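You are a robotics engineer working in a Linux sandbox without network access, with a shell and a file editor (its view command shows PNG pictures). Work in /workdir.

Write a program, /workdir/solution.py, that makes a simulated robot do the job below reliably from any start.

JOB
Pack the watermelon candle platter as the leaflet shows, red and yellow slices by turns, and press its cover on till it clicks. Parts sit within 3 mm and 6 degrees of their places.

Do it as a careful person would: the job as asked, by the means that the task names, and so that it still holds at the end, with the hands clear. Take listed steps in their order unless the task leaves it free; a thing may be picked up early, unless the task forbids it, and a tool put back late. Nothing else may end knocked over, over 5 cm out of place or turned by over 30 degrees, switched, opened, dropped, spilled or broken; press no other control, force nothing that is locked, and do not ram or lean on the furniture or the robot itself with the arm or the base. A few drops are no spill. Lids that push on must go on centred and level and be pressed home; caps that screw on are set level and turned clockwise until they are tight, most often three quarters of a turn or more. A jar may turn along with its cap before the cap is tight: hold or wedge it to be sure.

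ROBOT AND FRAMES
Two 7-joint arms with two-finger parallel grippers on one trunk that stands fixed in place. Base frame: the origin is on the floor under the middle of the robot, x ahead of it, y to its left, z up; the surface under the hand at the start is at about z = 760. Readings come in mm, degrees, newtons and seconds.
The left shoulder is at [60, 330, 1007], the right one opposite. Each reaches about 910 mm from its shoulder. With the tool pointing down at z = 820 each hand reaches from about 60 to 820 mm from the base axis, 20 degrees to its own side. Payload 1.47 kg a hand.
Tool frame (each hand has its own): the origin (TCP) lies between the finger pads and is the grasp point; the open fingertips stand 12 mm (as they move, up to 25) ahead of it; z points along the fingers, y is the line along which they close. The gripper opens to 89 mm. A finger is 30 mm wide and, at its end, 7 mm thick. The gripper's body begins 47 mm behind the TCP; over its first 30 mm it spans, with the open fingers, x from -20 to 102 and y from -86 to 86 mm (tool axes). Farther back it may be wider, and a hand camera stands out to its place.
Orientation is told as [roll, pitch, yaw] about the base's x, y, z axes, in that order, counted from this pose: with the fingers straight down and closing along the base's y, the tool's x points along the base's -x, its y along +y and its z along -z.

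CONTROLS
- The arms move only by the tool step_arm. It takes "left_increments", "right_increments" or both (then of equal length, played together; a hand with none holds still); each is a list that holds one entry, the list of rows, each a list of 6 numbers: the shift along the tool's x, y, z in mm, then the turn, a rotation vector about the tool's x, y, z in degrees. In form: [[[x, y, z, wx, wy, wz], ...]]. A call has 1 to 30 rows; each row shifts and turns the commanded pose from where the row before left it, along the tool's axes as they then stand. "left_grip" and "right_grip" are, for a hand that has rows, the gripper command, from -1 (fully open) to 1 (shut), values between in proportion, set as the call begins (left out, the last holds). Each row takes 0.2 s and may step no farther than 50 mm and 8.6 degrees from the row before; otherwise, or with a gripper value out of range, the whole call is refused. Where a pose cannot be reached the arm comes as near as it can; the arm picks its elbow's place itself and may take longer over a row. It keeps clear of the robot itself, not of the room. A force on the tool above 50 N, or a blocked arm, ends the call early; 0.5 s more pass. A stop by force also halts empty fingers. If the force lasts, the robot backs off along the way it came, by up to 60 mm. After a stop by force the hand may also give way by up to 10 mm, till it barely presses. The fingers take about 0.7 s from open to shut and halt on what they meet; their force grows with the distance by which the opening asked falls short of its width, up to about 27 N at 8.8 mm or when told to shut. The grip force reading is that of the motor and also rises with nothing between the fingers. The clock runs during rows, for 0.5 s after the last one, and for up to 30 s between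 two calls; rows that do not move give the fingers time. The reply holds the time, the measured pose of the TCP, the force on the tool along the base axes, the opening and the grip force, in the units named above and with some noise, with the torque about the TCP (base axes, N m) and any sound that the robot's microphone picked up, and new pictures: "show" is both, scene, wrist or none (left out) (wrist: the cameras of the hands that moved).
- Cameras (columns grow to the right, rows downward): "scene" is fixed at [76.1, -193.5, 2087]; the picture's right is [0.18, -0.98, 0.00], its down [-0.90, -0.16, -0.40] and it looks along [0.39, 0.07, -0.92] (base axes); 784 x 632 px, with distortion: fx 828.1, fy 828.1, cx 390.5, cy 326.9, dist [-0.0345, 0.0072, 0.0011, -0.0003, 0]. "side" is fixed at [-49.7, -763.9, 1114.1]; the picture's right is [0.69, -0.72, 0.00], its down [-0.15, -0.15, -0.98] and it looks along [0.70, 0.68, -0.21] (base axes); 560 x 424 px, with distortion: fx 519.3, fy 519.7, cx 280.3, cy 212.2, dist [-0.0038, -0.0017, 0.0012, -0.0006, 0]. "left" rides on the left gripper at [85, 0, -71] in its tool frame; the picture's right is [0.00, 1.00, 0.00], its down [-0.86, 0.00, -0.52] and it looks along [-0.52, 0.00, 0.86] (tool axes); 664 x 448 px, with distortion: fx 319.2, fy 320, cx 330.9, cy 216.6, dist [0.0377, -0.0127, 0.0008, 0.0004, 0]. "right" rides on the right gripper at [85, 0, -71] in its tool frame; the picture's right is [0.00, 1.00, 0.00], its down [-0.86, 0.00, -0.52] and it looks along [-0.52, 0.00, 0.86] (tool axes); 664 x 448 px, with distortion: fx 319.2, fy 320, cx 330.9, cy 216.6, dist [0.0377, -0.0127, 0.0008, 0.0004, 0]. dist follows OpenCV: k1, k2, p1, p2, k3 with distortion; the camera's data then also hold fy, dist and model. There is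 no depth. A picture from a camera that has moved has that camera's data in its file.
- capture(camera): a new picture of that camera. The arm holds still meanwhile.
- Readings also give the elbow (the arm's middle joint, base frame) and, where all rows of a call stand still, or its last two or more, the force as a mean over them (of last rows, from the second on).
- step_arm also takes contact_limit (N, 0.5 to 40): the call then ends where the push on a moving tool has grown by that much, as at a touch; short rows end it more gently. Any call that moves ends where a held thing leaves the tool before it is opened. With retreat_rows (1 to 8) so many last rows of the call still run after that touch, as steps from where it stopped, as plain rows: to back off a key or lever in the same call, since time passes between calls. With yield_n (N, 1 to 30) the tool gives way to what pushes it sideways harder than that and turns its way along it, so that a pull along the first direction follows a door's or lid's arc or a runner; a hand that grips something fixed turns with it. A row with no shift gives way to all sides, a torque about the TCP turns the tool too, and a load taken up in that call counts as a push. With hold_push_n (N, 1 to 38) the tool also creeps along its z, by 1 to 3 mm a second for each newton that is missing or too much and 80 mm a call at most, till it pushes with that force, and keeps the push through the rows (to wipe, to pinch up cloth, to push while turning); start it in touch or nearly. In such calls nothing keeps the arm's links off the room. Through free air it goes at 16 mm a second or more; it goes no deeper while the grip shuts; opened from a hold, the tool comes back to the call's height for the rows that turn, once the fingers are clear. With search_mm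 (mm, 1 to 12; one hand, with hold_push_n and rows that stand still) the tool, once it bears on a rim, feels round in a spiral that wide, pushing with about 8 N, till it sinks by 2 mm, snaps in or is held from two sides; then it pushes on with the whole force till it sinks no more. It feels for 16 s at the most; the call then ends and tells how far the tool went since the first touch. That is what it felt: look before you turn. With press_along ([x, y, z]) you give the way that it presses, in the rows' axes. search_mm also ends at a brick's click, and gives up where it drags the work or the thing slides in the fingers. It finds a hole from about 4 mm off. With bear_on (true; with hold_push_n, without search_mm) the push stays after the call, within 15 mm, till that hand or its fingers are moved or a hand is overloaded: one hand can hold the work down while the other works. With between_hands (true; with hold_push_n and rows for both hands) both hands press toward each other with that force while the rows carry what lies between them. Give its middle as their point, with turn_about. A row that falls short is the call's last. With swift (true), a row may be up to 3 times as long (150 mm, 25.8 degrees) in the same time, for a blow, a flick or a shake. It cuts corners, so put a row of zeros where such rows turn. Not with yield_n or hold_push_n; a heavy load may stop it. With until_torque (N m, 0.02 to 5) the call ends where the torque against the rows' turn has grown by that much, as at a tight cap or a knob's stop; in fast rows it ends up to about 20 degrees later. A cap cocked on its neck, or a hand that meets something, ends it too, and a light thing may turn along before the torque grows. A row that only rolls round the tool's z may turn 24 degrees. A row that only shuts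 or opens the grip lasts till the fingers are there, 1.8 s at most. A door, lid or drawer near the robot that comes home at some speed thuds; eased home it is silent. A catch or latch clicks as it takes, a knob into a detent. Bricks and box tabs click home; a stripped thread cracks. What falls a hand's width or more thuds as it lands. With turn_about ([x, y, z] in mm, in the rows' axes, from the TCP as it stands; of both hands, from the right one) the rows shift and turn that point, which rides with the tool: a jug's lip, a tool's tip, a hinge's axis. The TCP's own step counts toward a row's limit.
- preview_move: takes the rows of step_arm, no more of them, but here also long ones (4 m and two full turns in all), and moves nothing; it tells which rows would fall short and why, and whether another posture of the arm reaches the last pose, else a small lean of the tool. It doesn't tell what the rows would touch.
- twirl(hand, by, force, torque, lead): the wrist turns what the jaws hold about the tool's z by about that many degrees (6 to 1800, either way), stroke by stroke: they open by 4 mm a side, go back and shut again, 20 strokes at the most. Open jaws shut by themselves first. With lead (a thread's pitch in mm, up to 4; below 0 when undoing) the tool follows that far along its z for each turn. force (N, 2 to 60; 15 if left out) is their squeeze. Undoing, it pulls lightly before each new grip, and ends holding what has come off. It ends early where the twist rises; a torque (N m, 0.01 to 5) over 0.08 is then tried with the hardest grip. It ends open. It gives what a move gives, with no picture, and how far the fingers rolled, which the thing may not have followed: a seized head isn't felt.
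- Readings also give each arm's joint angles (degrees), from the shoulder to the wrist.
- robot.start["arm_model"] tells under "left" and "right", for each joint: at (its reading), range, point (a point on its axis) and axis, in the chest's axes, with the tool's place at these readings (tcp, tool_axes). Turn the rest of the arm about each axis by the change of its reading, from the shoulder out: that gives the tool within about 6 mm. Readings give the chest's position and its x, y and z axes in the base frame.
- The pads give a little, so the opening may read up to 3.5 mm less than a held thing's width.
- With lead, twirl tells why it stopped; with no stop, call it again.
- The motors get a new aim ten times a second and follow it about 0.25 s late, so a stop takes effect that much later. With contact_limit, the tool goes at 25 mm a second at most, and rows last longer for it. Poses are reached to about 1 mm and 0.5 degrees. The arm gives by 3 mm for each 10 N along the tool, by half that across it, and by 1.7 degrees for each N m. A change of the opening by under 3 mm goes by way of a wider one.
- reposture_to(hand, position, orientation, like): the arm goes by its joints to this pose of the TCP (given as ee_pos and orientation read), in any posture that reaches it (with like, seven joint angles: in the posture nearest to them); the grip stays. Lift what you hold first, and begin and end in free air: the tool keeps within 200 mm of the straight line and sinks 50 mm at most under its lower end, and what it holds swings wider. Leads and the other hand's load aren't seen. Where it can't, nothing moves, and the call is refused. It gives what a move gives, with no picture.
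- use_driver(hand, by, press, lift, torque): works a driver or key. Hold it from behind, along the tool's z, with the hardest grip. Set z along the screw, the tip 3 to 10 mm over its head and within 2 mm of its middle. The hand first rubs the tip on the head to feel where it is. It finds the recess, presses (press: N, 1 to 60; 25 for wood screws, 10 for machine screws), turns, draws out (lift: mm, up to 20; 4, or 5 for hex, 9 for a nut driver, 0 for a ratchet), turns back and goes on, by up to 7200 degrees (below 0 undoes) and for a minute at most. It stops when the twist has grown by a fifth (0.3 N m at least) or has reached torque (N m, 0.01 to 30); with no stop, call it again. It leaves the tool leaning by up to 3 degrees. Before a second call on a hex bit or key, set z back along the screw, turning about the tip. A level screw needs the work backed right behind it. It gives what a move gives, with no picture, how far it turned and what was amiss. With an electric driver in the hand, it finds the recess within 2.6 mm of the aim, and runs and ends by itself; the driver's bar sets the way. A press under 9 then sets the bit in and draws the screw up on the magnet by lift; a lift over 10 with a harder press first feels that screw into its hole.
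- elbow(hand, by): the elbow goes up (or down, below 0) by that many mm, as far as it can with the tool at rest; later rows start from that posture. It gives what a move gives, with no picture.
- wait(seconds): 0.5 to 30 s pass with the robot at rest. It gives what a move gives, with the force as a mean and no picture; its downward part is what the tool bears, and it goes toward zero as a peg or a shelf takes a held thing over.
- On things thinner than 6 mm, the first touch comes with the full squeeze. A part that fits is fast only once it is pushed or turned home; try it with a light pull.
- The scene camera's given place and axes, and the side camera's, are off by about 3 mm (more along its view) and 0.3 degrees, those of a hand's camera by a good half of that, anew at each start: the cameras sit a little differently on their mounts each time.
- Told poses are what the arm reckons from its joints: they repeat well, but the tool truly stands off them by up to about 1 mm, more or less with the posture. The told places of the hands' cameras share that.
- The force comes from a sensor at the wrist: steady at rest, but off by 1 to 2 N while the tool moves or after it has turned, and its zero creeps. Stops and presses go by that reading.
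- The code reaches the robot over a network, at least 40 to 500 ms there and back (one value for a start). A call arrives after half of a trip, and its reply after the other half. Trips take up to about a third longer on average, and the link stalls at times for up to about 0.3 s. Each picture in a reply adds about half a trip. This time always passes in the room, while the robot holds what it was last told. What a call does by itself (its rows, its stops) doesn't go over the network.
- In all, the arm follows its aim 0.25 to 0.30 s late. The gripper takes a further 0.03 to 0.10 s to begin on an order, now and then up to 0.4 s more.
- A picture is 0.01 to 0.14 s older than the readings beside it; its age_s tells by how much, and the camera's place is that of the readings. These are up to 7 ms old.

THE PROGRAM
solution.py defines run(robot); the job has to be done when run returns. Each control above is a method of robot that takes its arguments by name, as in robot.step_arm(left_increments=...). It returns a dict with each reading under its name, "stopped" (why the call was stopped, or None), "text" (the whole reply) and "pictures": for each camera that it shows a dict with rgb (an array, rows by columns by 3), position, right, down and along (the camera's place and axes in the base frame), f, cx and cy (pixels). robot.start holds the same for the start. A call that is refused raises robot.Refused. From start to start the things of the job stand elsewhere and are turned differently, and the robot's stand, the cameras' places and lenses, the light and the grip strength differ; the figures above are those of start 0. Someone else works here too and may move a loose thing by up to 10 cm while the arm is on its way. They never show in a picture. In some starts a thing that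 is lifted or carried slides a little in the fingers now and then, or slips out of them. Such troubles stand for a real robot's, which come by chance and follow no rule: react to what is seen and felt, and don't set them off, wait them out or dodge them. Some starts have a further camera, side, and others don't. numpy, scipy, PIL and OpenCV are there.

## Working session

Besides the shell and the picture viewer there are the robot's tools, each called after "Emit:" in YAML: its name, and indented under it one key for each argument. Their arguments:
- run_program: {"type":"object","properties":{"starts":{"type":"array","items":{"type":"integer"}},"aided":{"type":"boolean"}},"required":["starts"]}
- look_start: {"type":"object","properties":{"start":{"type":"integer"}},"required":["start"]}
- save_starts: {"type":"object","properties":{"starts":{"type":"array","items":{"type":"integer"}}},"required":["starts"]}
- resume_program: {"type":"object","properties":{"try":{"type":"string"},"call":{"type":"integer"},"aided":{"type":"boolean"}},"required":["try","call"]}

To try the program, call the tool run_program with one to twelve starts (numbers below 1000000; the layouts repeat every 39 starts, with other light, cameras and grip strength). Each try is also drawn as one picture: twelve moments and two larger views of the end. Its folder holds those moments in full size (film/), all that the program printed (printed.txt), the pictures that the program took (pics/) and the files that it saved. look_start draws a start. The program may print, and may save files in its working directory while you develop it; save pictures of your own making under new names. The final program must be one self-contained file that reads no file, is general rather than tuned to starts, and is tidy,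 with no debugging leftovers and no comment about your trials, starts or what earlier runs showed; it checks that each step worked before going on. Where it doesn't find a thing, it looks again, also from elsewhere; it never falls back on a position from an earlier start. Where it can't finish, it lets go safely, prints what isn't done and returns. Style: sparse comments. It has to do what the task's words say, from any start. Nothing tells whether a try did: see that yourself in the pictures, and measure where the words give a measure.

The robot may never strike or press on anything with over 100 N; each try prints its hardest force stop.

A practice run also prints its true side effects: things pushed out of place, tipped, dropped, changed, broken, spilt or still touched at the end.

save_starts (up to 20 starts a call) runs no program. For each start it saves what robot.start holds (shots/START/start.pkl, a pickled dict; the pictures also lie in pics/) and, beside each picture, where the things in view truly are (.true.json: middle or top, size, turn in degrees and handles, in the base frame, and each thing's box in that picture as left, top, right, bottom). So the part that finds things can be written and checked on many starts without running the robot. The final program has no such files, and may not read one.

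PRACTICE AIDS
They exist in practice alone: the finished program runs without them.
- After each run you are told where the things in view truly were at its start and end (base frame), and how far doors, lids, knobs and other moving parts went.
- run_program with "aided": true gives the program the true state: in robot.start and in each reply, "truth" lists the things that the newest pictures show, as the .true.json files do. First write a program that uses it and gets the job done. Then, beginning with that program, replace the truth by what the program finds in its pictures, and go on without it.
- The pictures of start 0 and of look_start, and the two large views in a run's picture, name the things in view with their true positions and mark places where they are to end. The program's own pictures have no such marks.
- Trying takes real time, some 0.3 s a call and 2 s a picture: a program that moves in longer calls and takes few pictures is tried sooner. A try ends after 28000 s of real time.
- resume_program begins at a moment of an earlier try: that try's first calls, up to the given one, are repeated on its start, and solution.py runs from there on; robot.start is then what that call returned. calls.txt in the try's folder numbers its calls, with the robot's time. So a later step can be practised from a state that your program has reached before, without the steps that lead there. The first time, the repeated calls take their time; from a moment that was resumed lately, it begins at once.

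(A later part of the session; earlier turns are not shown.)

View /workdir/v/a.png

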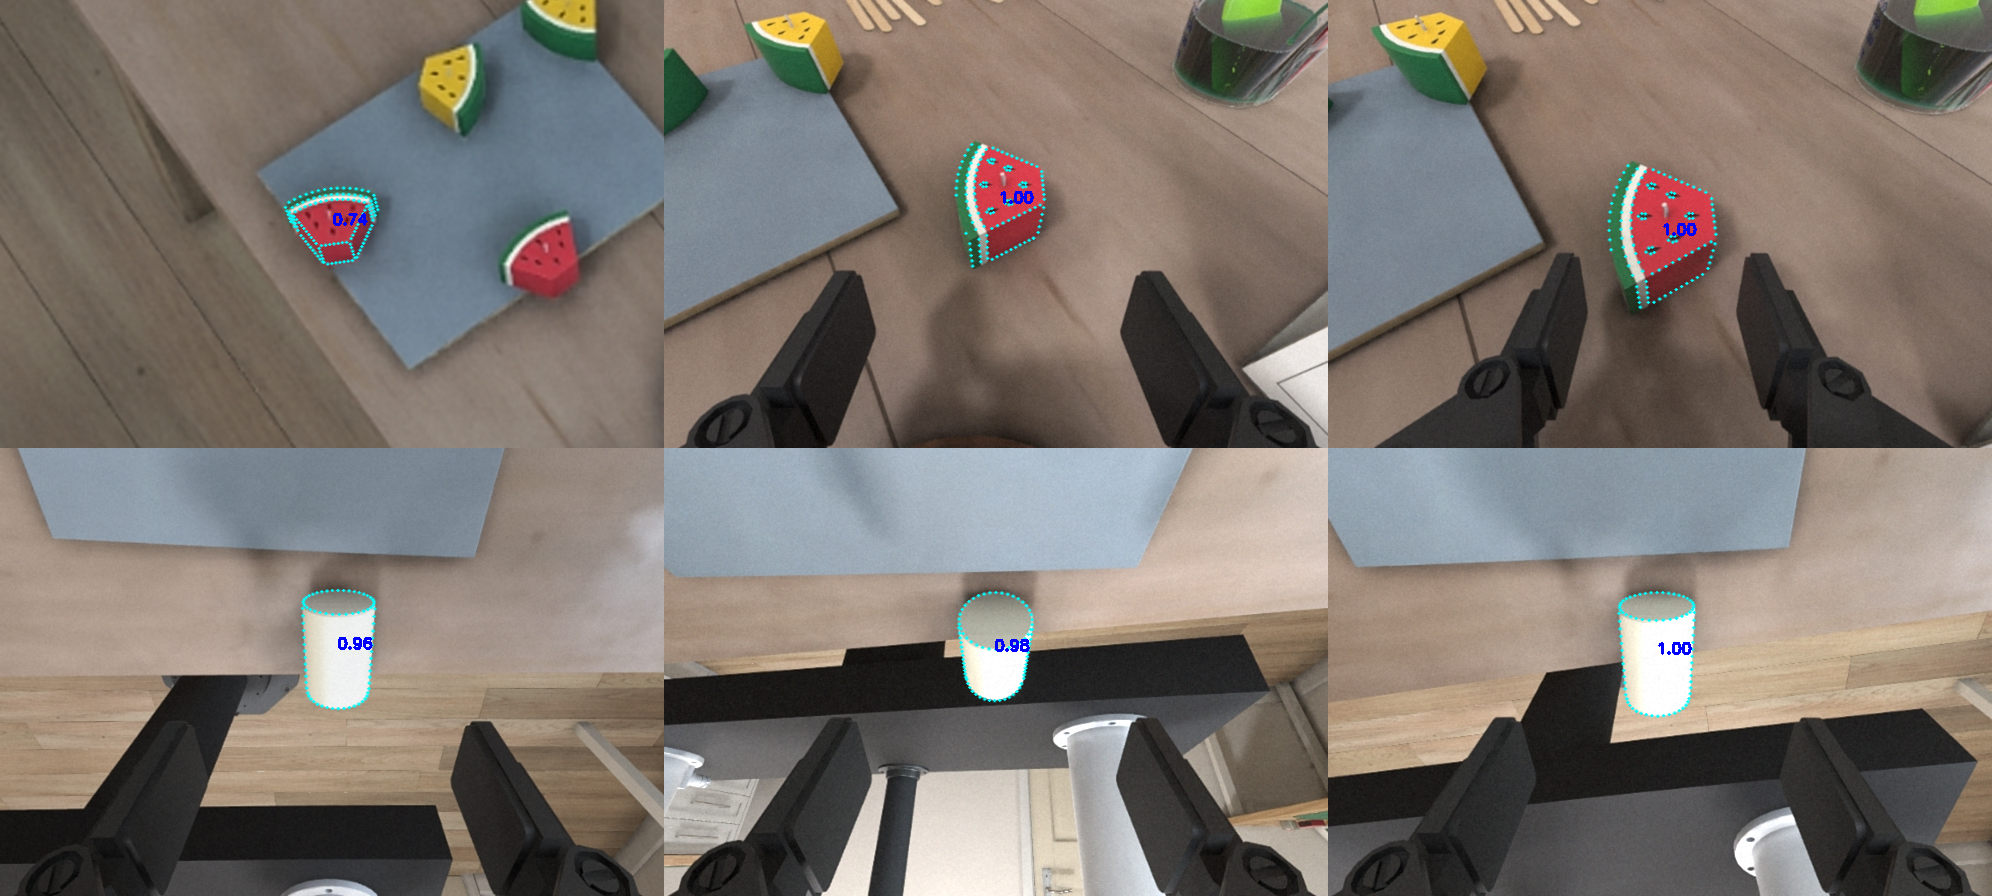

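```bash
cd /workdir && wc -l src/*.py && cat src/p1.py
```

```text
   78 src/dev.py
  800 src/p1.py
  180 src/p2.py
  443 src/p3.py
   19 src/x1.py
 1520 total
"""Packs the watermelon candle platter: red slices, yellow slices, white candle, cover.

Lengths are in mm and angles in degrees; poses are 4 x 4 matrices in the base frame.
"""
import itertools
from collections import namedtuple

import cv2
import numpy as np
from scipy.spatial.transform import Rotation

X, Y, Z = np.eye(3)
DOWN = np.diag([-1.0, 1.0, -1.0])
TABLE = 760.0
BOARD = 9.0
WORK_AREA = (200.0, 900.0, -600.0, 650.0)
PLATTER_FLOOR = 14.0
BAY_RADIUS = 46.0
FULL_OPENING = 89.0
CLOSE = 300.0
CAMERA_PLACE = np.array([85.0, 0.0, -71.0])
CAMERA_AXES = Rotation.from_matrix([[0, -0.8557, -0.5174], [1, 0, 0], [0, -0.5174, 0.8557]]).as_matrix()
RED, YELLOW, GREEN, LIGHT, BRASS, ANY = range(6)
COLOUR_AXES = np.array([[1, -1, 0], [0.5, 0.5, -1], [-1, 1, 0], [0.5, 0.5, 0], [0, 0.5, -1], [0, 0, 0]])


# Geometry

def unit(v):
    return v / np.maximum(np.linalg.norm(v, axis=-1, keepdims=True), 1e-9)


def wrap(angle, period=360.0):
    return (angle + period / 2) % period - period / 2


def turn(vector):
    return cv2.Rodrigues(np.radians(np.asarray(vector, float)))[0]


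def turn_vector(axes):
    return Rotation.from_matrix(axes).as_rotvec(degrees=True)


def angle_between(a, b):
    return float(np.degrees(np.arccos(np.clip(unit(a) @ unit(b), -1, 1))))


def swing(a, b):
    """The least rotation that takes direction a to direction b."""
    return turn(unit(np.cross(a, b)) * angle_between(a, b))


def frame(place=(0, 0, 0), axes=np.eye(3)):
    pose = np.eye(4)
    pose[:3, :3], pose[:3, 3] = axes, place
    return pose


def inverse(pose):
    return frame(-pose[:3, 3] @ pose[:3, :3], pose[:3, :3].T)


def shifted(pose, shift):
    return frame(pose[:3, 3] + shift, pose[:3, :3])


def turned(pose, axes, about=None):
    about = pose[:3, 3] if about is None else about
    return frame(about + axes @ (pose[:3, 3] - about), axes @ pose[:3, :3])


def apply(pose, points):
    return points @ pose[:3, :3].T + pose[:3, 3]


def tilt(pose):
    return angle_between(pose[:3, 2], Z)


def apart(a, b):
    return float(np.linalg.norm(a[:2, 3] - b[:2, 3]))


def differ(a, b, shift, angle):
    step = inverse(a) @ b
    return np.linalg.norm(step[:3, 3]) > shift or np.linalg.norm(turn_vector(step[:3, :3])) > angle


def heading(direction):
    return float(np.degrees(np.arctan2(direction[1], direction[0])))


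def grid(*axes):
    return np.array(list(itertools.product(*axes)), float)


def radial(angles):
    angles = np.radians(angles)
    return np.stack([np.cos(angles), np.sin(angles), np.zeros_like(angles)], -1)


class Prism:
    """A convex upright prism over an anticlockwise polygon."""

    def __init__(self, polygon, low, high):
        sides = unit(np.cross(np.roll(polygon, -1, 0) - polygon, Z))
        self.normals = np.vstack([sides, Z, -Z])
        self.offsets = np.r_[(sides * polygon).sum(1), high, -low]
        self.corners = np.vstack([polygon + low * Z, polygon + high * Z])

    def distance(self, points):
        return (points @ self.normals.T - self.offsets).max(-1)

    def hides(self, eye, points, margin=1.0):
        room = self.offsets + margin - self.normals @ eye
        speed = (points - eye) @ self.normals.T
        at = room / np.where(abs(speed) < 1e-9, 1e-9, speed)
        return np.where(speed < 0, at, 0).max(1) < np.minimum(np.where(speed < 0, 1, at).min(1), 1)


def drum(radius, low, high):
    return Prism(radius * radial(np.arange(0, 360, 15.0)), low, high)


def block(x, y, z):
    (x0, x1), (y0, y1) = sorted(x), sorted(y)
    return Prism(np.array([[x0, y0, 0], [x1, y0, 0], [x1, y1, 0], [x0, y1, 0]], float), *z)


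def tip_length(opening):
    """How far the fingertips stand ahead of the TCP."""
    return float(np.interp(opening, [2, 26, 36, 44, 56, 70, 89], [24.9, 25.2, 24.6, 23.8, 22.0, 18.8, 12.3]))


def finger_solids(opening):
    half, tip = opening / 2, tip_length(opening)
    solids = []
    for side in (-1, 1):
        solids.append(block((-15, 15), (side * half, side * (half + 9)), (tip - 42, tip)))
        solids.append(block((-15, 19), (side * (half + 2), side * (half + 22)), (tip - 75, tip - 33)))
    return solids


def hand_points(opening):
    """Points over the fingers, the gripper's body, its camera and the wrist."""
    half, tip = opening / 2, tip_length(opening)
    thickness = half + np.array([0, 2.6, 7.5])
    side = np.vstack([grid((-15, 15), thickness, tip - np.arange(0, 33, 2)),
                      grid(range(-13, 14, 2), thickness, [tip]),
                      grid((-15, 19), [half + 22], (tip - 33, tip - 55)),
                      grid((-20, 20), (20, 55, 86), [-47]),
                      grid((60, 102), [22], [-47]),
                      grid((-42, 42), [25], (-110, -150, -200, -250))])
    return np.vstack([side, side * [1, -1, 1]])


def grips(top, width, shapes, yaws):
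    """Tool poses in a part's frame, closing along its x. A shape is the tool's lean about that line,
    and how far below the part's top and how far off its middle the lower corner of the fingers is."""
    poses = []
    for (lean, depth, aside), yaw in itertools.product(shapes, yaws):
        level = turn(yaw * Z) @ DOWN
        axes = level @ turn(lean * Y)
        poses.append(frame(aside * level[:, 0] + (top - depth) * Z - axes @ [-15, 0, tip_length(width)], axes))
    return poses


def every_way(holds):
    """The holds also with the hand's camera on the other side, and also on the upturned part."""
    holds = holds + [hold @ frame(axes=turn(180 * Z)) for hold in holds]
    return holds + [frame(axes=turn(180 * X)) @ hold for hold in holds]


# Outlines: one row per edge point, holding place, tangent, direction to the coloured side, colour

NO_EDGES = np.zeros((0, 10))


def edge(points, tangents, inward, colour):
    columns = [np.broadcast_to(part, points.shape) for part in (points, tangents, inward)]
    return np.hstack(columns + [np.full((len(points), 1), float(colour))])


def moved_outline(pose, outline):
    axes = pose[:3, :3].T
    return np.hstack([apply(pose, outline[:, :3]), outline[:, 3:6] @ axes, outline[:, 6:9] @ axes, outline[:, 9:]])


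def circle_edge(radius, height, count, colour=ANY, inward=-1):
    out = radial(np.arange(count) * 360.0 / count)
    return edge(radius * out + height * Z, np.cross(Z, out), inward * out, colour)


def drum_outline(eye, radius, low, high, bevel=0.0, creases=True):
    rows = []
    for height, cap_seen in ((high, eye[2] > high), (low, eye[2] < low)):
        ring = circle_edge(radius - bevel, height, 36)
        rows.append(ring if cap_seen and creases else ring[(ring[:, :2] @ eye[:2] > radius ** 2) != cap_seen])
    distance = np.hypot(*eye[:2])
    if distance > 1.5 * radius:
        spread = np.degrees(np.arccos(radius / distance))
        for out in radial(heading(eye) + np.array([-spread, spread])):
            rows.append(edge(radius * out + np.arange(low + 3, high - 1, 4.0)[:, None] * Z, Z, -out, ANY))
    return np.vstack(rows)


class Part:
    """A thing of known shape, with the pose at which it was last seen."""
    solids = ()
    twists = [frame(axes=turn(yaw * Z)) for yaw in range(0, 360, 30)]
    rests, rocks = [np.eye(3)], [0]
    spread = [8, 8, 0.01]
    least_score, mark_weight = 0.6, 0.2

    def __init__(self):
        self.pose = None
        self.score = 0.0

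    def at(self, pose, score=0.0):
        twin = object.__new__(type(self))
        twin.__dict__.update(self.__dict__, pose=pose, score=score)
        return twin

    def update(self, seen, view):
        """Takes over a new sighting, unless it is a distant one that only confirms what is known."""
        self.score = seen.score
        if self.pose is None or view.is_close(seen.pose) or differ(self.pose, seen.pose, 14, 14):
            self.pose = seen.pose

    def flipped(self):
        return self.at(self.pose @ frame(axes=turn(180 * X)), self.score)

    def bodies(self):
        """The solids that block the view."""
        return [(inverse(self.pose), self.solids[0])]

    def corners(self):
        return apply(self.pose, np.vstack([solid.corners for solid in self.solids]))

    def distance(self, points):
        local = apply(inverse(self.pose), points)
        return np.min([solid.distance(local) for solid in self.solids], 0)

    def landings(self, hold):
        """Ways to put the part on a flat surface from a hold: cost, pose when let go, and pose at rest."""
        def standing(axes):
            return frame(-min((solid.corners @ axes[2]).min() for solid in self.solids) * Z, axes)

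        found = []
        for rest, rock in itertools.product(self.rests, self.rocks):
            pose = standing(rest @ turn(rock * X))
            if tilt(pose @ hold) > 110 and apply(pose @ hold, hand_points(self.width + 8))[:, 2].min() > -1:
                found.append((angle_between(rest[2], Z) / 10 + abs(rock) / 10, pose, standing(rest)))
        return found

    def key_outline(self, eye):
        return self.outline(eye)

    def marks(self, eye):
        """Fine edges that tell a close fit from a near miss."""
        return NO_EDGES

    def right_way_up(self, view, others):
        return self

    def levelled(self, view, others):
        """The part fitted as standing flat, if the picture allows that."""
        up = Z if tilt(self.pose) < 90 else -Z
        if angle_between(self.pose[:3, 2], up) > 6:
            return self
        flat = turned(self.pose, swing(self.pose[:3, 2], up))
        spread = [20, 20, view.depth_spread(flat), 0.05, 0.05, self.spread[-1]]
        return best_of([refine(view, self, flat, spread, 2.5, others, share=0.5)], self.score - 0.1) or self

    def track(self, view, others):
        """The part as the picture shows it near its last pose, or None."""
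        depth = view.depth_spread(self.pose)

        def fit(pose, reach):
            spread = [20, 20, depth, *self.spread]
            return refine(view, self, pose, spread, reach, others, turn_axes=pose[:3, :3], share=0.5)

        fits = [fit(self.pose, 3)]
        if fits[0].score < 0.85:
            poses = [shifted(self.pose, k * depth * Z) for k in (-0.4, 0, 0.4)]
            fits += [fit(pose, 4) for pose in search(view, self, poses, 16, 2, others)]
        best = best_of(fits, self.least_score)
        return best and best.levelled(view, others).right_way_up(view, others)


class Slice(Part):
    """Origin in the middle, x from the flat inner face to the rind, z towards the wick."""
    INNER, FLESH, PITH, RIND, INSET, HALF = 24.0, 58.85, 63.0, 67.85, 2.27, 16.0
    SEEDS = np.array([[3.8, 16.1, 16], [3.8, -16.1, 16], [-5.1, 11, 16], [-5.1, -11, 16],
                      [-12.7, 0, 16], [7.3, 0, 16]])
    twists = [np.eye(4)]
    rests = [np.eye(3)] + [swing(radial(angle), -Z) for angle in (120.0, -120.0, 0.0, 180.0)]
    rocks = [0, -15, 15, -32, 32]
    spread = [15, 15, 30]
    count, width, radius, hover = 3, 44.0, 35.0, 50.0
    holds = grips(HALF, width, [(0, 17, -15), (15, 19, -14), (30, 20, -11), (30, 12.5, -7.2),
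                                (42, 20, -4), (42, 14, -1.5)], (90, -90))
    spare_holds = every_way(holds + grips(HALF, width, [(0, 10, -15), (65, 27, -7.5)], (90, -90)))

    def __init__(self, colour):
        super().__init__()
        self.colour = colour
        self.name = "red slice" if colour == RED else "yellow slice"
        apex = -BAY_RADIUS * X
        corner = self.INNER * np.tan(np.pi / 6) - self.INSET / np.cos(np.pi / 6)

        def span(radius):
            return 30 - np.degrees(np.arcsin(self.INSET / radius))

        rows, faces = [], []

        def add(points, tangent, inward, paint, face, other=None):
            rows.append(edge(points + apex, tangent, inward, paint))
            pair = (face, np.zeros(3) if other is None else other)
            faces.append(np.stack([np.broadcast_to(f, points.shape) for f in pair], 1))

        out = radial(np.linspace(-25, 25, 14))
        for up in (Z, -Z):
            level = self.HALF * up
            add(self.RIND * out + level, np.cross(Z, out), -out - up, GREEN, up, out)
            add(self.PITH * out + level, np.cross(Z, out), out, GREEN, up)
            add(self.FLESH * out + level, np.cross(Z, out), -out, colour, up)
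            add(self.INNER * X + np.linspace(-9, 9, 7)[:, None] * Y + level, Y, X - up, colour, up, -X)
        heights = np.linspace(-12, 12, 5)[:, None] * Z
        for side in (1, -1):
            along, face = radial(30.0 * side), radial(120.0 * side)
            for up in (Z, -Z):
                line = np.linspace(29, 56, 10)[:, None] * along - self.INSET * face
                add(line + self.HALF * up, along, -face - up, colour, up, face)
            add(self.INNER * X + side * corner * Y + heights, Z, X - face, colour, face, -X)
            add(self.RIND * radial(side * span(self.RIND)) + heights, Z, -along - face, GREEN, face, along)
            add(self.PITH * radial(side * span(self.PITH)) + heights, Z, along, GREEN, face)
            add(self.FLESH * radial(side * span(self.FLESH)) + heights, Z, -along, colour, face)
        self.edges, self.faces = np.vstack(rows), np.vstack(faces)
        out = unit((self.SEEDS - apex) * [1, 1, 0])
        across = np.cross(Z, out)
        rows = [edge(self.SEEDS + 2.45 * out, across, out, LIGHT)]
        for side, (along, half) in itertools.product((1, -1), ((1.0, 1.35), (-0.5, 1.2))):
            rows.append(edge(self.SEEDS + along * out + side * half * across, out, side * across, LIGHT))
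        self.seed_edges = np.vstack(rows)
        arc = self.RIND * radial(np.linspace(-1, 1, 7) * span(self.RIND))
        polygon = np.vstack([arc, [self.INNER, corner, 0], [self.INNER, -corner, 0]])
        self.solids = [Prism(polygon + apex, -self.HALF, self.HALF)]

    def edges_between(self, eye, faces_seen):
        facing = np.einsum("nfk,nk->nf", self.faces, unit(eye - self.edges[:, :3]))
        # From close by, the two edges of a face seen almost edge-on are easily taken for each other.
        edge_on = ((abs(facing - 0.05) < 0.07) & (facing != 0)).any(1) & (np.linalg.norm(eye) < CLOSE)
        return self.edges[((facing > 0).sum(1) == faces_seen) & ~edge_on]

    def key_outline(self, eye):
        return self.edges_between(eye, 1)

    def marks(self, eye):
        return self.seed_edges if eye[2] - self.HALF > 0.4 * np.linalg.norm(eye) else NO_EDGES

    def outline(self, eye):
        creases = self.edges_between(eye, 2)
        creases[:, -1] = ANY
        return np.vstack([self.key_outline(eye), creases, self.marks(eye) if np.linalg.norm(eye) < CLOSE else NO_EDGES])

    def seat(self, slot):
        # Red slices sit a little far out, which leaves room for a finger between their tips.
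        radius = BAY_RADIUS + (0.6 if self.colour == RED else 0.3)
        return frame(radius * radial(60.0 * slot) + (PLATTER_FLOOR + self.HALF) * Z, turn(60 * slot * Z))

    def right_way_up(self, view, others):
< truncated lines 381-530 >
...t__(self):
        super().__init__()
        self.packed = {}

    def contents(self):
        return [part.at(self.pose @ part.pose) for part in self.packed.values()]

    def outline(self, eye):
        rows = [circle_edge(20.25, 22.1, 42, LIGHT, 1), circle_edge(22.5, 22.1, 42, LIGHT),
                circle_edge(70.7, 24.9, 40), circle_edge(73.9, 24.9, 40), circle_edge(84.8, 13.2, 40)]
        profile = np.array([[1.25, 15], [1.25, 19], [0, 24.1], [-1.25, 19], [-1.25, 15]])
        for along in radial(np.arange(30, 360, 60.0)):
            across = np.cross(Z, along)
            bearing = (profile[:, 0] - eye @ across) / (eye[2] - profile[:, 1])
            for (aside, height), inward in ((profile[bearing.argmin()], across), (profile[bearing.argmax()], -across)):
                line = np.linspace(30, 62, 10)[:, None] * along + aside * across + height * Z
                rows.append(edge(line, along, inward, BRASS))
        owners = [None] * len(rows) + list(self.packed.values())
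        for part in self.packed.values():
            edges = moved_outline(part.pose, part.key_outline(apply(inverse(part.pose), eye)))
            rows.append(edges[edges[:, 2] > self.RIM])
        for part in self.packed.values():
            (back, solid), = part.bodies()
            rows = [r if owner is part else r[~solid.hides(apply(back, eye), apply(back, r[:, :3]))]
                    for r, owner in zip(rows, owners)]
        return np.vstack(rows)

    def fit(self, view, pose, others):
        level = frame([*pose[:2, 3], TABLE], turn(heading(pose[:3, 0]) * Z))
        return refine(view, self, pose, [20, 20, 0.5, 0.1, 0.1, 10], 2, others, level, share=0.4)

    def scan(self, view, poses, reach, others):
        found = []
        for pose in search(view, self, poses, reach, 3, others)[:2]:
            poses = search(view, self, [turned(pose, turn(yaw * Z)) for yaw in (-3, -1.5, 0, 1.5, 3)], 3, 1, others)
            found += [self.fit(view, pose, others) for pose in poses[:1]]
        return found

    def track(self, view, others):
        fits = [self.fit(view, self.pose, others)]
        if fits[0].score < 0.7:
            fits += self.scan(view, [self.pose], 15, others)
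        return best_of(fits, self.least_score)

    def find(self, view, others):
        dark = np.maximum(ramp(float(np.median(view.light)) - view.light, 0, 0.5) * ramp(view.rg, 0.03, 0.15),
                          view.paints[..., :LIGHT].max(-1))
        yaws = range(0, 360, 6) if self.packed else range(-30, 30, 4)
        found = []
        for spot in view.spots(dark, TABLE + 20, 84, 0.15, 3):
            if not best_of(found, 0.7):
                found += self.scan(view, [frame([*spot[:2], TABLE], turn(yaw * Z)) for yaw in yaws], 21, others)
        return [part for part in found if part.score > self.least_score]


# Seeing

def ramp(value, low, high):
    return np.clip((value - low) / (high - low), 0, 1)


def lookup(image, pixels):
    flat = np.clip(pixels.reshape(-1, 2), -9, 9999).astype(np.float32)
    padded = np.zeros((len(flat) // 256 + 1, 256, 2), np.float32)
    padded.reshape(-1, 2)[:len(flat)] = flat
    values = cv2.remap(image, padded, None, cv2.INTER_LINEAR, borderMode=cv2.BORDER_REPLICATE)
    return values.reshape(padded.size // 2, -1)[:len(flat)].reshape(pixels.shape[:-1] + image.shape[2:])


class View:
    """A picture, its camera's pose, and the solids known to stand in its way."""

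    def __init__(self, picture, pose, blockers=()):
        self.eye, self.axes = pose[:3, 3], pose[:3, :3]
        self.focal = np.array([picture["f"], picture.get("fy", picture["f"])])
        self.centre = np.array([picture["cx"], picture["cy"]])
        self.dist = picture.get("dist", np.zeros(5))
        self.blockers = list(blockers)
        rgb = cv2.GaussianBlur(np.asarray(picture["rgb"], np.float32), (0, 0), 0.6)
        self.size = np.array(rgb.shape[1::-1])
        self.rgb = rgb
        r, g, b = cv2.split(np.log(rgb + 10))
        self.rg, self.gb, self.light = r - g, g - b, g
        self.paints = np.dstack([ramp(self.rg - self.gb, 0.25, 0.75),
                                 ramp(self.gb - self.rg, 0.12, 0.65) * ramp(self.rg, -0.15, -0.03),
                                 ramp(self.gb - self.rg, 0.15, 0.7) * ramp(-self.rg, 0.03, 0.15),
                                 g, self.gb - self.rg / 2 - b / 2])

    def project(self, points):
        local = (points - self.eye) @ self.axes
        depth = np.maximum(local[..., 2], 1.0)
        x, y = local[..., 0] / depth, local[..., 1] / depth
        k1, k2, p1, p2, k3 = self.dist
        rr = np.minimum(x * x + y * y, 3.0)
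        gain = 1 + rr * (k1 + rr * (k2 + rr * k3))
        return np.stack([x * gain + 2 * p1 * x * y + p2 * (rr + 2 * x * x),
                         y * gain + p1 * (rr + 2 * y * y) + 2 * p2 * x * y], -1) * self.focal + self.centre

    def scale(self, point):
        return self.focal[0] / max((point - self.eye) @ self.axes[:, 2], 30.0)

    def is_close(self, pose):
        return np.linalg.norm(pose[:3, 3] - self.eye) < CLOSE

    def depth_spread(self, pose):
        """How far a fit may change a height: only a close view can tell it."""
        return 20.0 if self.is_close(pose) else 0.5

    def faces(self, point, normal, angle, scale):
        return angle_between(normal, self.eye - point) < angle and self.scale(point) > scale

    def framed(self, points):
        pixels = self.project(points)
        return ((pixels > 3) & (pixels < self.size - 4)).all(-1) & ((points - self.eye) @ self.axes[:, 2] > 20)

    def shows(self, points, others=()):
        free = self.framed(points)
        for back, solid in self.blockers + [body for part in others for body in part.bodies()]:
            free &= ~solid.hides(apply(back, self.eye), apply(back, points))
        return free

    def sees(self, part, others, share):
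        points = apply(part.pose, part.key_outline(apply(inverse(part.pose), self.eye))[:, :3])
        return self.shows(points, others).mean() > share

    def edges(self, outline, pose, others=()):
        """The visible edge points of an outline, their outward normals in the picture and their colours."""
        rows = moved_outline(pose, outline(apply(inverse(pose), self.eye)))
        rows = rows[self.shows(rows[:, :3], others)]
        points = rows[:, :3]
        at, ahead, inside = self.project(np.stack([points, points + 0.1 * rows[:, 3:6], points + 0.1 * rows[:, 6:9]]))
        normals = unit((ahead - at)[:, ::-1] * [1, -1])
        normals[((inside - at) * normals).sum(1) > 0] *= -1
        return points, normals, rows[:, 9].astype(int)

    def contrast(self, pixels, step, colours):
        """How much each edge point (last axis but one) looks like its edge, 0 to 1, and the raw colour step."""
        both = np.stack([pixels - step, pixels + step])
        inner, outer = lookup(self.rgb, both)
        change = inner - outer
        jump = np.where(colours == ANY, np.linalg.norm(change, axis=-1), (change * COLOUR_AXES[colours]).sum(-1))
        jump = np.maximum(jump, 0)
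        inner, outer = lookup(self.paints, both)
        fall = np.maximum((inner - outer)[..., np.arange(len(colours)), np.minimum(colours, BRASS)], 0)
        fall = np.where(colours >= LIGHT, fall / (fall + 0.2), fall)
        return np.where(colours == ANY, jump / (jump + 25), fall), jump

    def match(self, pixels, normals, colours, window):
        """The offset along each normal to the likeliest edge, and how sure that edge is."""
        offsets = np.linspace(-window, window, 2 * int(np.clip(3 * window, 6, 16)) + 1)
        tangents = normals[:, ::-1] * [1, -1]
        probes = pixels + offsets[:, None, None] * normals + np.array([-1.2, 0, 1.2])[:, None, None, None] * tangents
        likeness, jump = (v.mean(0) for v in self.contrast(probes, max(0.9, window / 8) * normals, colours))
        likeness = np.maximum(likeness, 0.3 * ramp(jump, 0, 17) * (colours < LIGHT))
        response = jump * ramp(likeness, 0, 0.15) if window < 3.5 else likeness
        best = (response * (1 - 0.3 * (offsets[:, None] / window) ** 2)).argmax(0)
        inner = np.clip(best, 1, len(offsets) - 2)
        column = np.arange(len(best))
        a, b, c = (response[inner + k, column] for k in (-1, 0, 1))
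        fine = np.clip(0.5 * (a - c) / np.minimum(a - 2 * b + c, -1e-6), -1, 1)
        sure = ramp(likeness[inner, column], 0.08, 0.35) * (best == inner)
        return offsets[inner] + fine * (offsets[1] - offsets[0]), sure

    def confirms(self, outline, pose, others):
        """How well the picture bears out each visible point of an outline, 0 to 1."""
        points, normals, colours = self.edges(outline, pose, others)
        if not len(points):
            return np.zeros(0)
        slack = np.clip(0.5 * self.scale(pose[:3, 3]), 0.8, 1.15)
        offsets, sure = self.match(self.project(points), normals, colours, 3 * slack)
        return sure * ramp(abs(offsets), 2 * slack, slack)

    def from_above(self, image, height, cell=3.0):
        x0, x1, y0, y1 = WORK_AREA
        x, y = np.meshgrid(np.arange(x0, x1, cell), np.arange(y0, y1, cell), indexing="ij")
        places = np.stack([x, y, np.full_like(x, height)], -1)
        return places, lookup(image, self.project(places)), self.framed(places)

    def spots(self, image, height, radius, least, count):
        """Places where a disc of this radius stands out from its surroundings, the clearest first."""
        places, plan, framed = self.from_above(image.astype(np.float32), height)
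        outer = radius + max(9.0, radius / 4)
        steps = np.arange(-(outer // 3), outer // 3 + 1) * 3.0
        distance = np.hypot(*np.meshgrid(steps, steps))
        disc, ring = distance <= radius, (distance > radius) & (distance <= outer)
        kernel = disc / disc.sum() - ring / ring.sum()
        response = cv2.filter2D(plan, -1, kernel) * framed
        found = []
        while len(found) < count and response.max() > least:
            found.append(places[np.unravel_index(response.argmax(), response.shape)])
            response[np.linalg.norm(places - found[-1], axis=-1) < max(30.0, radius / 2)] = 0
        return found


def search(view, part, poses, reach, step, others=(), plane=(X, Y)):
    """Slides each pose over a plane to where the part's outline fits best; gives them best first."""
    steps = np.arange(-round(reach / step), round(reach / step) + 1) * step
    shifts = grid(steps, steps) @ np.array(plane)
    ranked = []

    def outline(eye):
        return np.vstack([part.key_outline(eye), part.marks(eye) if np.linalg.norm(eye) < CLOSE else NO_EDGES])

    for pose in poses:
        points, normals, colours = view.edges(outline, pose, others)
        if len(points) >= 12:
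            gap = max(1.0, 0.7 * step * view.scale(pose[:3, 3]))
            fits = view.contrast(view.project(points + shifts[:, None]), gap * normals, colours)[0].sum(1)
            ranked.append((fits.max() / (len(points) + 10), shifted(pose, shifts[fits.argmax()])))
    return [pose for _, pose in sorted(ranked, key=lambda entry: -entry[0])]


def refine(view, part, pose, spread, reach, others=(), prior=None, axes=np.eye(3), turn_axes=np.eye(3), share=0.7):
    """Fits the outline to the picture and scores the fit.

    spread: the likely shift along the axes and turn about the turn_axes, counted from the prior.
    share: how much of the outline has to be in sight for a full score.
    """
    prior = pose if prior is None else prior
    stiffness = 1 / np.square(spread)
    first = max(reach * view.scale(pose[:3, 3]), 2.0)
    for window in np.r_[first, np.geomspace(first, 2.0, 2 + int(2 * np.log2(first / 2))), 1.6, 1.6]:
        points, normals, colours = view.edges(part.outline, pose, others)
        if len(points) < 12:
            return part.at(pose)
        pixels = view.project(points)
        offsets, sure = view.match(pixels, normals, colours, window)
        slopes = 10 * ((view.project(points + 0.1 * np.eye(3)[:, None]) - pixels) * normals).sum(-1).T
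        jacobian = np.hstack([slopes @ axes, np.radians(np.cross(points - pose[:3, 3], slopes)) @ turn_axes])
        drift = np.r_[(pose - prior)[:3, 3] @ axes, turn_vector(pose[:3, :3] @ prior[:3, :3].T) @ turn_axes]
        step = np.zeros(6)
        for tolerance in window * np.array([1.0, 0.5, 0.3, 0.25]):
            weights = sure / (1 + ((offsets - jacobian @ step) / tolerance) ** 2) ** 2 / (0.4 * window) ** 2
            weighted = jacobian.T * weights
            step = np.linalg.solve(weighted @ jacobian + np.diag(stiffness), weighted @ offsets - stiffness * drift)
        pose = turned(shifted(pose, axes @ step[:3]), turn(turn_axes @ step[3:]))
    found = view.confirms(part.key_outline, pose, others)
    score = found.sum() / max(len(found), 16, share * len(part.key_outline(apply(inverse(pose), view.eye))))
    marks = view.confirms(part.marks, pose, others) if view.is_close(pose) else []
    return part.at(pose, float(score * (1 - part.mark_weight * (1 - marks.mean()) if len(marks) else 1)))


def best_of(parts, least):
    best = max(parts, key=lambda part: part.score, default=None)
    return best if best is not None and best.score >= least else None


def facing_first(view, part):
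    """A part and its upturned twin, the one whose top faces the camera first."""
    twins = part, part.flipped()
    return twins if part.pose[:3, 2] @ (view.eye - part.pose[:3, 3]) > 0 else twins[::-1]


def tint(view, part):
    """The median log colour ratios over a part's outline, drawn in towards its middle."""
    pixels = view.project(view.edges(part.key_outline, part.pose)[0])
    pixels = np.vstack([pixels.mean(0) + k * (pixels - pixels.mean(0)) for k in (0.3, 0.6)])
    return [float(np.median(lookup(image, pixels))) for image in (view.rg, view.gb, view.light)]


def camera_offset(picture, opening):
    """Where a hand's camera really sits against its drawing, judged by the open fingers, and the fit's score."""
    half = opening / 2
    lines = [((14, 2.5, 11.78), (14, 5.5, 11.78), -Z, 8), ((-10, 0, 10.62), (10, 0, 10.62), Y, 12),
             ((-14.45, 0, -18), (-14.45, 0, 6), Y, 14), ((15, 7.71, 8), (15, 7.71, -1), -Y, 8),
             ((15, 8.58, -8), (15, 8.58, -22), -Y, 10)]
    rows = []
    for mirror in (np.array([1, 1, 1]), np.array([1, -1, 1])):
        for a, b, inward, count in lines:
            points = (np.linspace(a, b, count) + half * Y) * mirror
            rows.append(edge(points, unit(points[1] - points[0]), -inward * mirror, LIGHT))
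    fingers = Part()
    fingers.outline = lambda eye: np.vstack(rows)
    view = View(picture, frame(CAMERA_PLACE, CAMERA_AXES))
    poses = [frame(depth * CAMERA_AXES[:, 2]) for depth in np.arange(-9, 9.1, 1.5)]
    pose = search(view, fingers, poses, 6, 0.5, plane=CAMERA_AXES.T[:2])[0]
    fit = refine(view, fingers, pose, [9, 9, 9, 0.001, 0.001, 0.001], 1.0)
    return -fit.pose[:3, 3], fit.score
```

```bash
cd /workdir && cat src/p2.py
```

```text
# Moving

class Setback(Exception):
    """A step did not work out; the job goes on from a fresh look."""


def clearance(points, things, floor):
    return min([points[:, 2].min() - floor] + [thing.distance(points).min() for thing in things])


def line(start, goal, pace):
    shift, angle = (goal - start)[:3, 3], turn_vector(goal[:3, :3] @ start[:3, :3].T)
    count = int(max(np.linalg.norm(shift) / pace, np.linalg.norm(angle) / min(pace, 8.2))) + 1
    return [turned(shifted(start, k * shift), turn(k * angle)) for k in np.arange(1, count + 1) / count]


class Arm:
    UPPER_ARM, FOREARM, WRIST_OFFSET, HAND, REACH = 298.0, 351.0, 76.0, 247.0, 640.0

    def __init__(self, robot, side):
        self.robot, self.side = robot, side
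        start, model = robot.start, robot.start["arm_model"][side]
        self.shoulder = start["chest position"] + np.array(model["point"][0]) @ start["chest axes"]
        self.spin_sense = -np.sign(np.dot(model["axis"][-1], model["tool_axes"][2]))
        self.camera, self.camera_score = frame(CAMERA_PLACE, CAMERA_AXES), 0.5
        self.load = None
        self.parked = False
        self.out_of_reach = []
        self.read(start)
        self.aim = self.tool
        self.calibrate(start["pictures"][side])

    def read(self, reply):
        axes = Rotation.from_euler("xyz", reply[self.side + "_orientation"], degrees=True).as_matrix()
        self.tool = frame(reply[self.side + "_ee_pos"], axes @ DOWN)
        self.opening = reply[self.side + "_width"]
        self.push = reply[self.side + "_force"][2]
        self.spin = self.spin_sense * reply[self.side + "_joint angles"][-1]
        self.reply = reply

    def calibrate(self, picture):
        if self.opening > FULL_OPENING - 1 and self.camera_score < 0.9:
            offset, score = camera_offset(picture, self.opening)
            if score > self.camera_score:
                self.camera, self.camera_score = frame(CAMERA_PLACE + offset, CAMERA_AXES), score

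    def look(self):
        if self.side not in self.reply.get("pictures", ()):
            self.play([], show="wrist")
        picture = self.reply["pictures"][self.side]
        self.calibrate(picture)
        fingers = [(inverse(self.tool), solid) for solid in finger_solids(self.opening)]
        return View(picture, self.tool @ self.camera, fingers)

    def held(self):
        """The load, whose pose is kept in the tool's frame, as it stands in the base frame."""
        return self.load.at(self.tool @ self.load.pose)

    def posture(self, tool):
        """With the elbow up: the wrist's distance from the shoulder, the hand's spin and its bend."""
        along = tool[:3, 2]
        back = self.shoulder - tool[:3, 3] + self.HAND * along
        back = back - self.WRIST_OFFSET * unit(back - (back @ along) * along)
        stretch = np.linalg.norm(back)
        cosine = (stretch ** 2 + self.FOREARM ** 2 - self.UPPER_ARM ** 2) / (2 * self.FOREARM * stretch)
        rise = np.arccos(min(cosine, 1)) + np.radians(13)
        forearm = -(np.cos(rise) * unit(back) + np.sin(rise) * unit(Z - back * back[2] / stretch ** 2)) @ tool[:3, :3]
        return stretch, heading(forearm), angle_between(forearm, Z)

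    def effort(self, tool):
        stretch, spin, bend = self.posture(tool)
        wrist = tool[:3, 3] - self.HAND * tool[:3, 2]
        if (not (120 < stretch < self.REACH and abs(spin) < 160 and bend > 15)
                or np.linalg.norm(wrist - self.shoulder * [1, -1, 1]) < 300
                or not all(differ(tool, pose, 60, 12) for pose in self.out_of_reach)):
            return np.inf
        limits = ramp(stretch, 610, self.REACH) + ramp(abs(spin), 125, 160) + ramp(bend, 35, 15)
        return limits + angle_between(tool[:3, 2], -Z) / 30 + (abs(spin) + max(stretch, 400)) / 1000

    def within_reach(self, tool):
        inward = unit((self.shoulder - tool[:3, 3]) * [1, 1, 0])
        return shifted(tool, 1.1 * max(self.posture(tool)[0] - self.REACH - 3, 0) * inward)

    def path(self, goals, pace):
        return [pose for a, b in zip([self.aim] + goals, goals) for pose in line(a, b, pace)]

    def rows(self, poses):
        steps = [inverse(a) @ b for a, b in zip([self.aim] + poses, poses)]
        return [np.r_[step[:3, 3], turn_vector(step[:3, :3])].tolist() for step in steps]

    def play(self, rows, opening=None, show="none", **options):
        rows = rows + [[0.0] * 6] * (2 if show != "none" else not rows)
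        if opening is not None:
            options[self.side + "_grip"] = 1 - 2 * min(opening / FULL_OPENING, 1)
        while rows:
            options[self.side + "_increments"], rows = [rows[:30]], rows[30:]
            self.read(self.robot.step_arm(show="none" if rows else show, **options))
            if self.reply["stopped"]:
                break
        if self.load and self.opening < self.load.width - 6:
            name, self.load, self.aim = self.load.name, None, self.tool
            raise Setback(f"the {name} slipped out of the fingers")

    def follow(self, poses, **options):
        """Goes through the poses; False if something stopped the arm."""
        self.play(self.rows(poses), **options)
        # The motors get the commanded pose rounded, so a reading only corrects the aim in part.
        shift = np.clip((poses[-1] - self.tool)[:3, 3], -0.7, 0.7)
        angle = np.clip(turn_vector(poses[-1][:3, :3] @ self.tool[:3, :3].T), -0.35, 0.35)
        self.aim = turned(shifted(self.tool, 0.65 * shift), turn(0.65 * angle))
        return not self.reply["stopped"]

    def go(self, *goals, pace=20.0, **options):
        return self.follow(self.path(list(goals), pace), **options)

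    def set_opening(self, opening):
        self.play([], opening)

    def attitude(self, tool, spin):
        """The tool's lean from upright and its yaw, which runs on over the wrist's whole range."""
        lean = swing(-Z, tool[:3, 2])
        near = heading(tool[:3, 3] - self.shoulder) + spin
        return np.r_[turn_vector(lean), near + wrap(heading(tool[:3, 0] @ lean) - near)]

    def route(self, goal, things):
        """Up, across at the least height that clears everything, and down."""
        pace, floor = (28.0, TABLE + 48) if self.load else (45.0, TABLE + 100)
        points = np.vstack([hand_points(self.opening)] + ([self.load.corners()] if self.load else []))
        first, last = self.attitude(self.aim, self.spin), self.attitude(goal, self.posture(goal)[1])
        angle = np.linalg.norm((last - first)[:3]) + abs(last[3] - first[3])
        count = int(max(np.linalg.norm((goal - self.tool)[:3, 3]) / pace, angle / 8)) + 2
        axes = [turn(a[:3]) @ turn((a[3] + 180) * Z) @ DOWN for a in np.linspace(first, last, count)]
        for height in np.arange(floor, floor + 300, 10):
            ends = [np.r_[pose[:2, 3], max(pose[2, 3], height)] for pose in (self.aim, goal)]
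            across = [frame(*pair) for pair in zip(np.linspace(*ends, count), axes)]
            if all(clearance(apply(pose, points), things, floor) > 12 for pose in across):
                break
        return self.path([self.within_reach(pose) for pose in across + [goal]], pace + 1)

    def can_follow(self, poses):
        rows = self.rows(poses[::-(len(poses) // 30 + 1)][::-1])
        return "every row is in reach" in self.robot.preview_move(**{self.side + "_increments": [rows]})["text"]

    def travel(self, goal, things, **options):
        self.parked = False
        poses = self.route(goal, things)
        if not self.can_follow(poses):
            self.read(self.robot.elbow(hand=self.side, by=200))
            poses = self.route(goal, things)
            if not self.can_follow(poses):
                self.reposture(goal)
                poses = self.route(goal, things)
        if not self.follow(poses, **options):
            raise Setback(f"the {self.side} arm was stopped on its way")
        if differ(self.tool, poses[-1], 12, 4):
            self.give_up(goal)

    def give_up(self, goal):
        self.out_of_reach.append(goal)
        raise Setback(f"the {self.side} arm cannot get where it was sent")

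    def reposture(self, goal):
        start, end = (self.within_reach(shifted(pose, max(TABLE + 240 - pose[2, 3], 0) * Z))
                      for pose in (self.tool, goal))
        self.go(start)
        angles = Rotation.from_matrix(end[:3, :3] @ DOWN).as_euler("xyz", degrees=True).tolist()
        try:
            self.read(self.robot.reposture_to(hand=self.side, position=end[:3, 3].tolist(), orientation=angles))
        except self.robot.Refused:
            self.give_up(goal)
        self.aim = self.tool

    def upright(self, place, spin=0.0):
        return frame(place, turn((heading(place - self.shoulder) + spin + 180) * Z) @ DOWN)

    def park(self, things):
        if not self.parked:
            place = self.shoulder + [250, 190 * np.sign(self.shoulder[1]), 20]
            self.travel(self.upright(place, np.clip(self.spin, -90, 90)), things)
            self.parked = True
```

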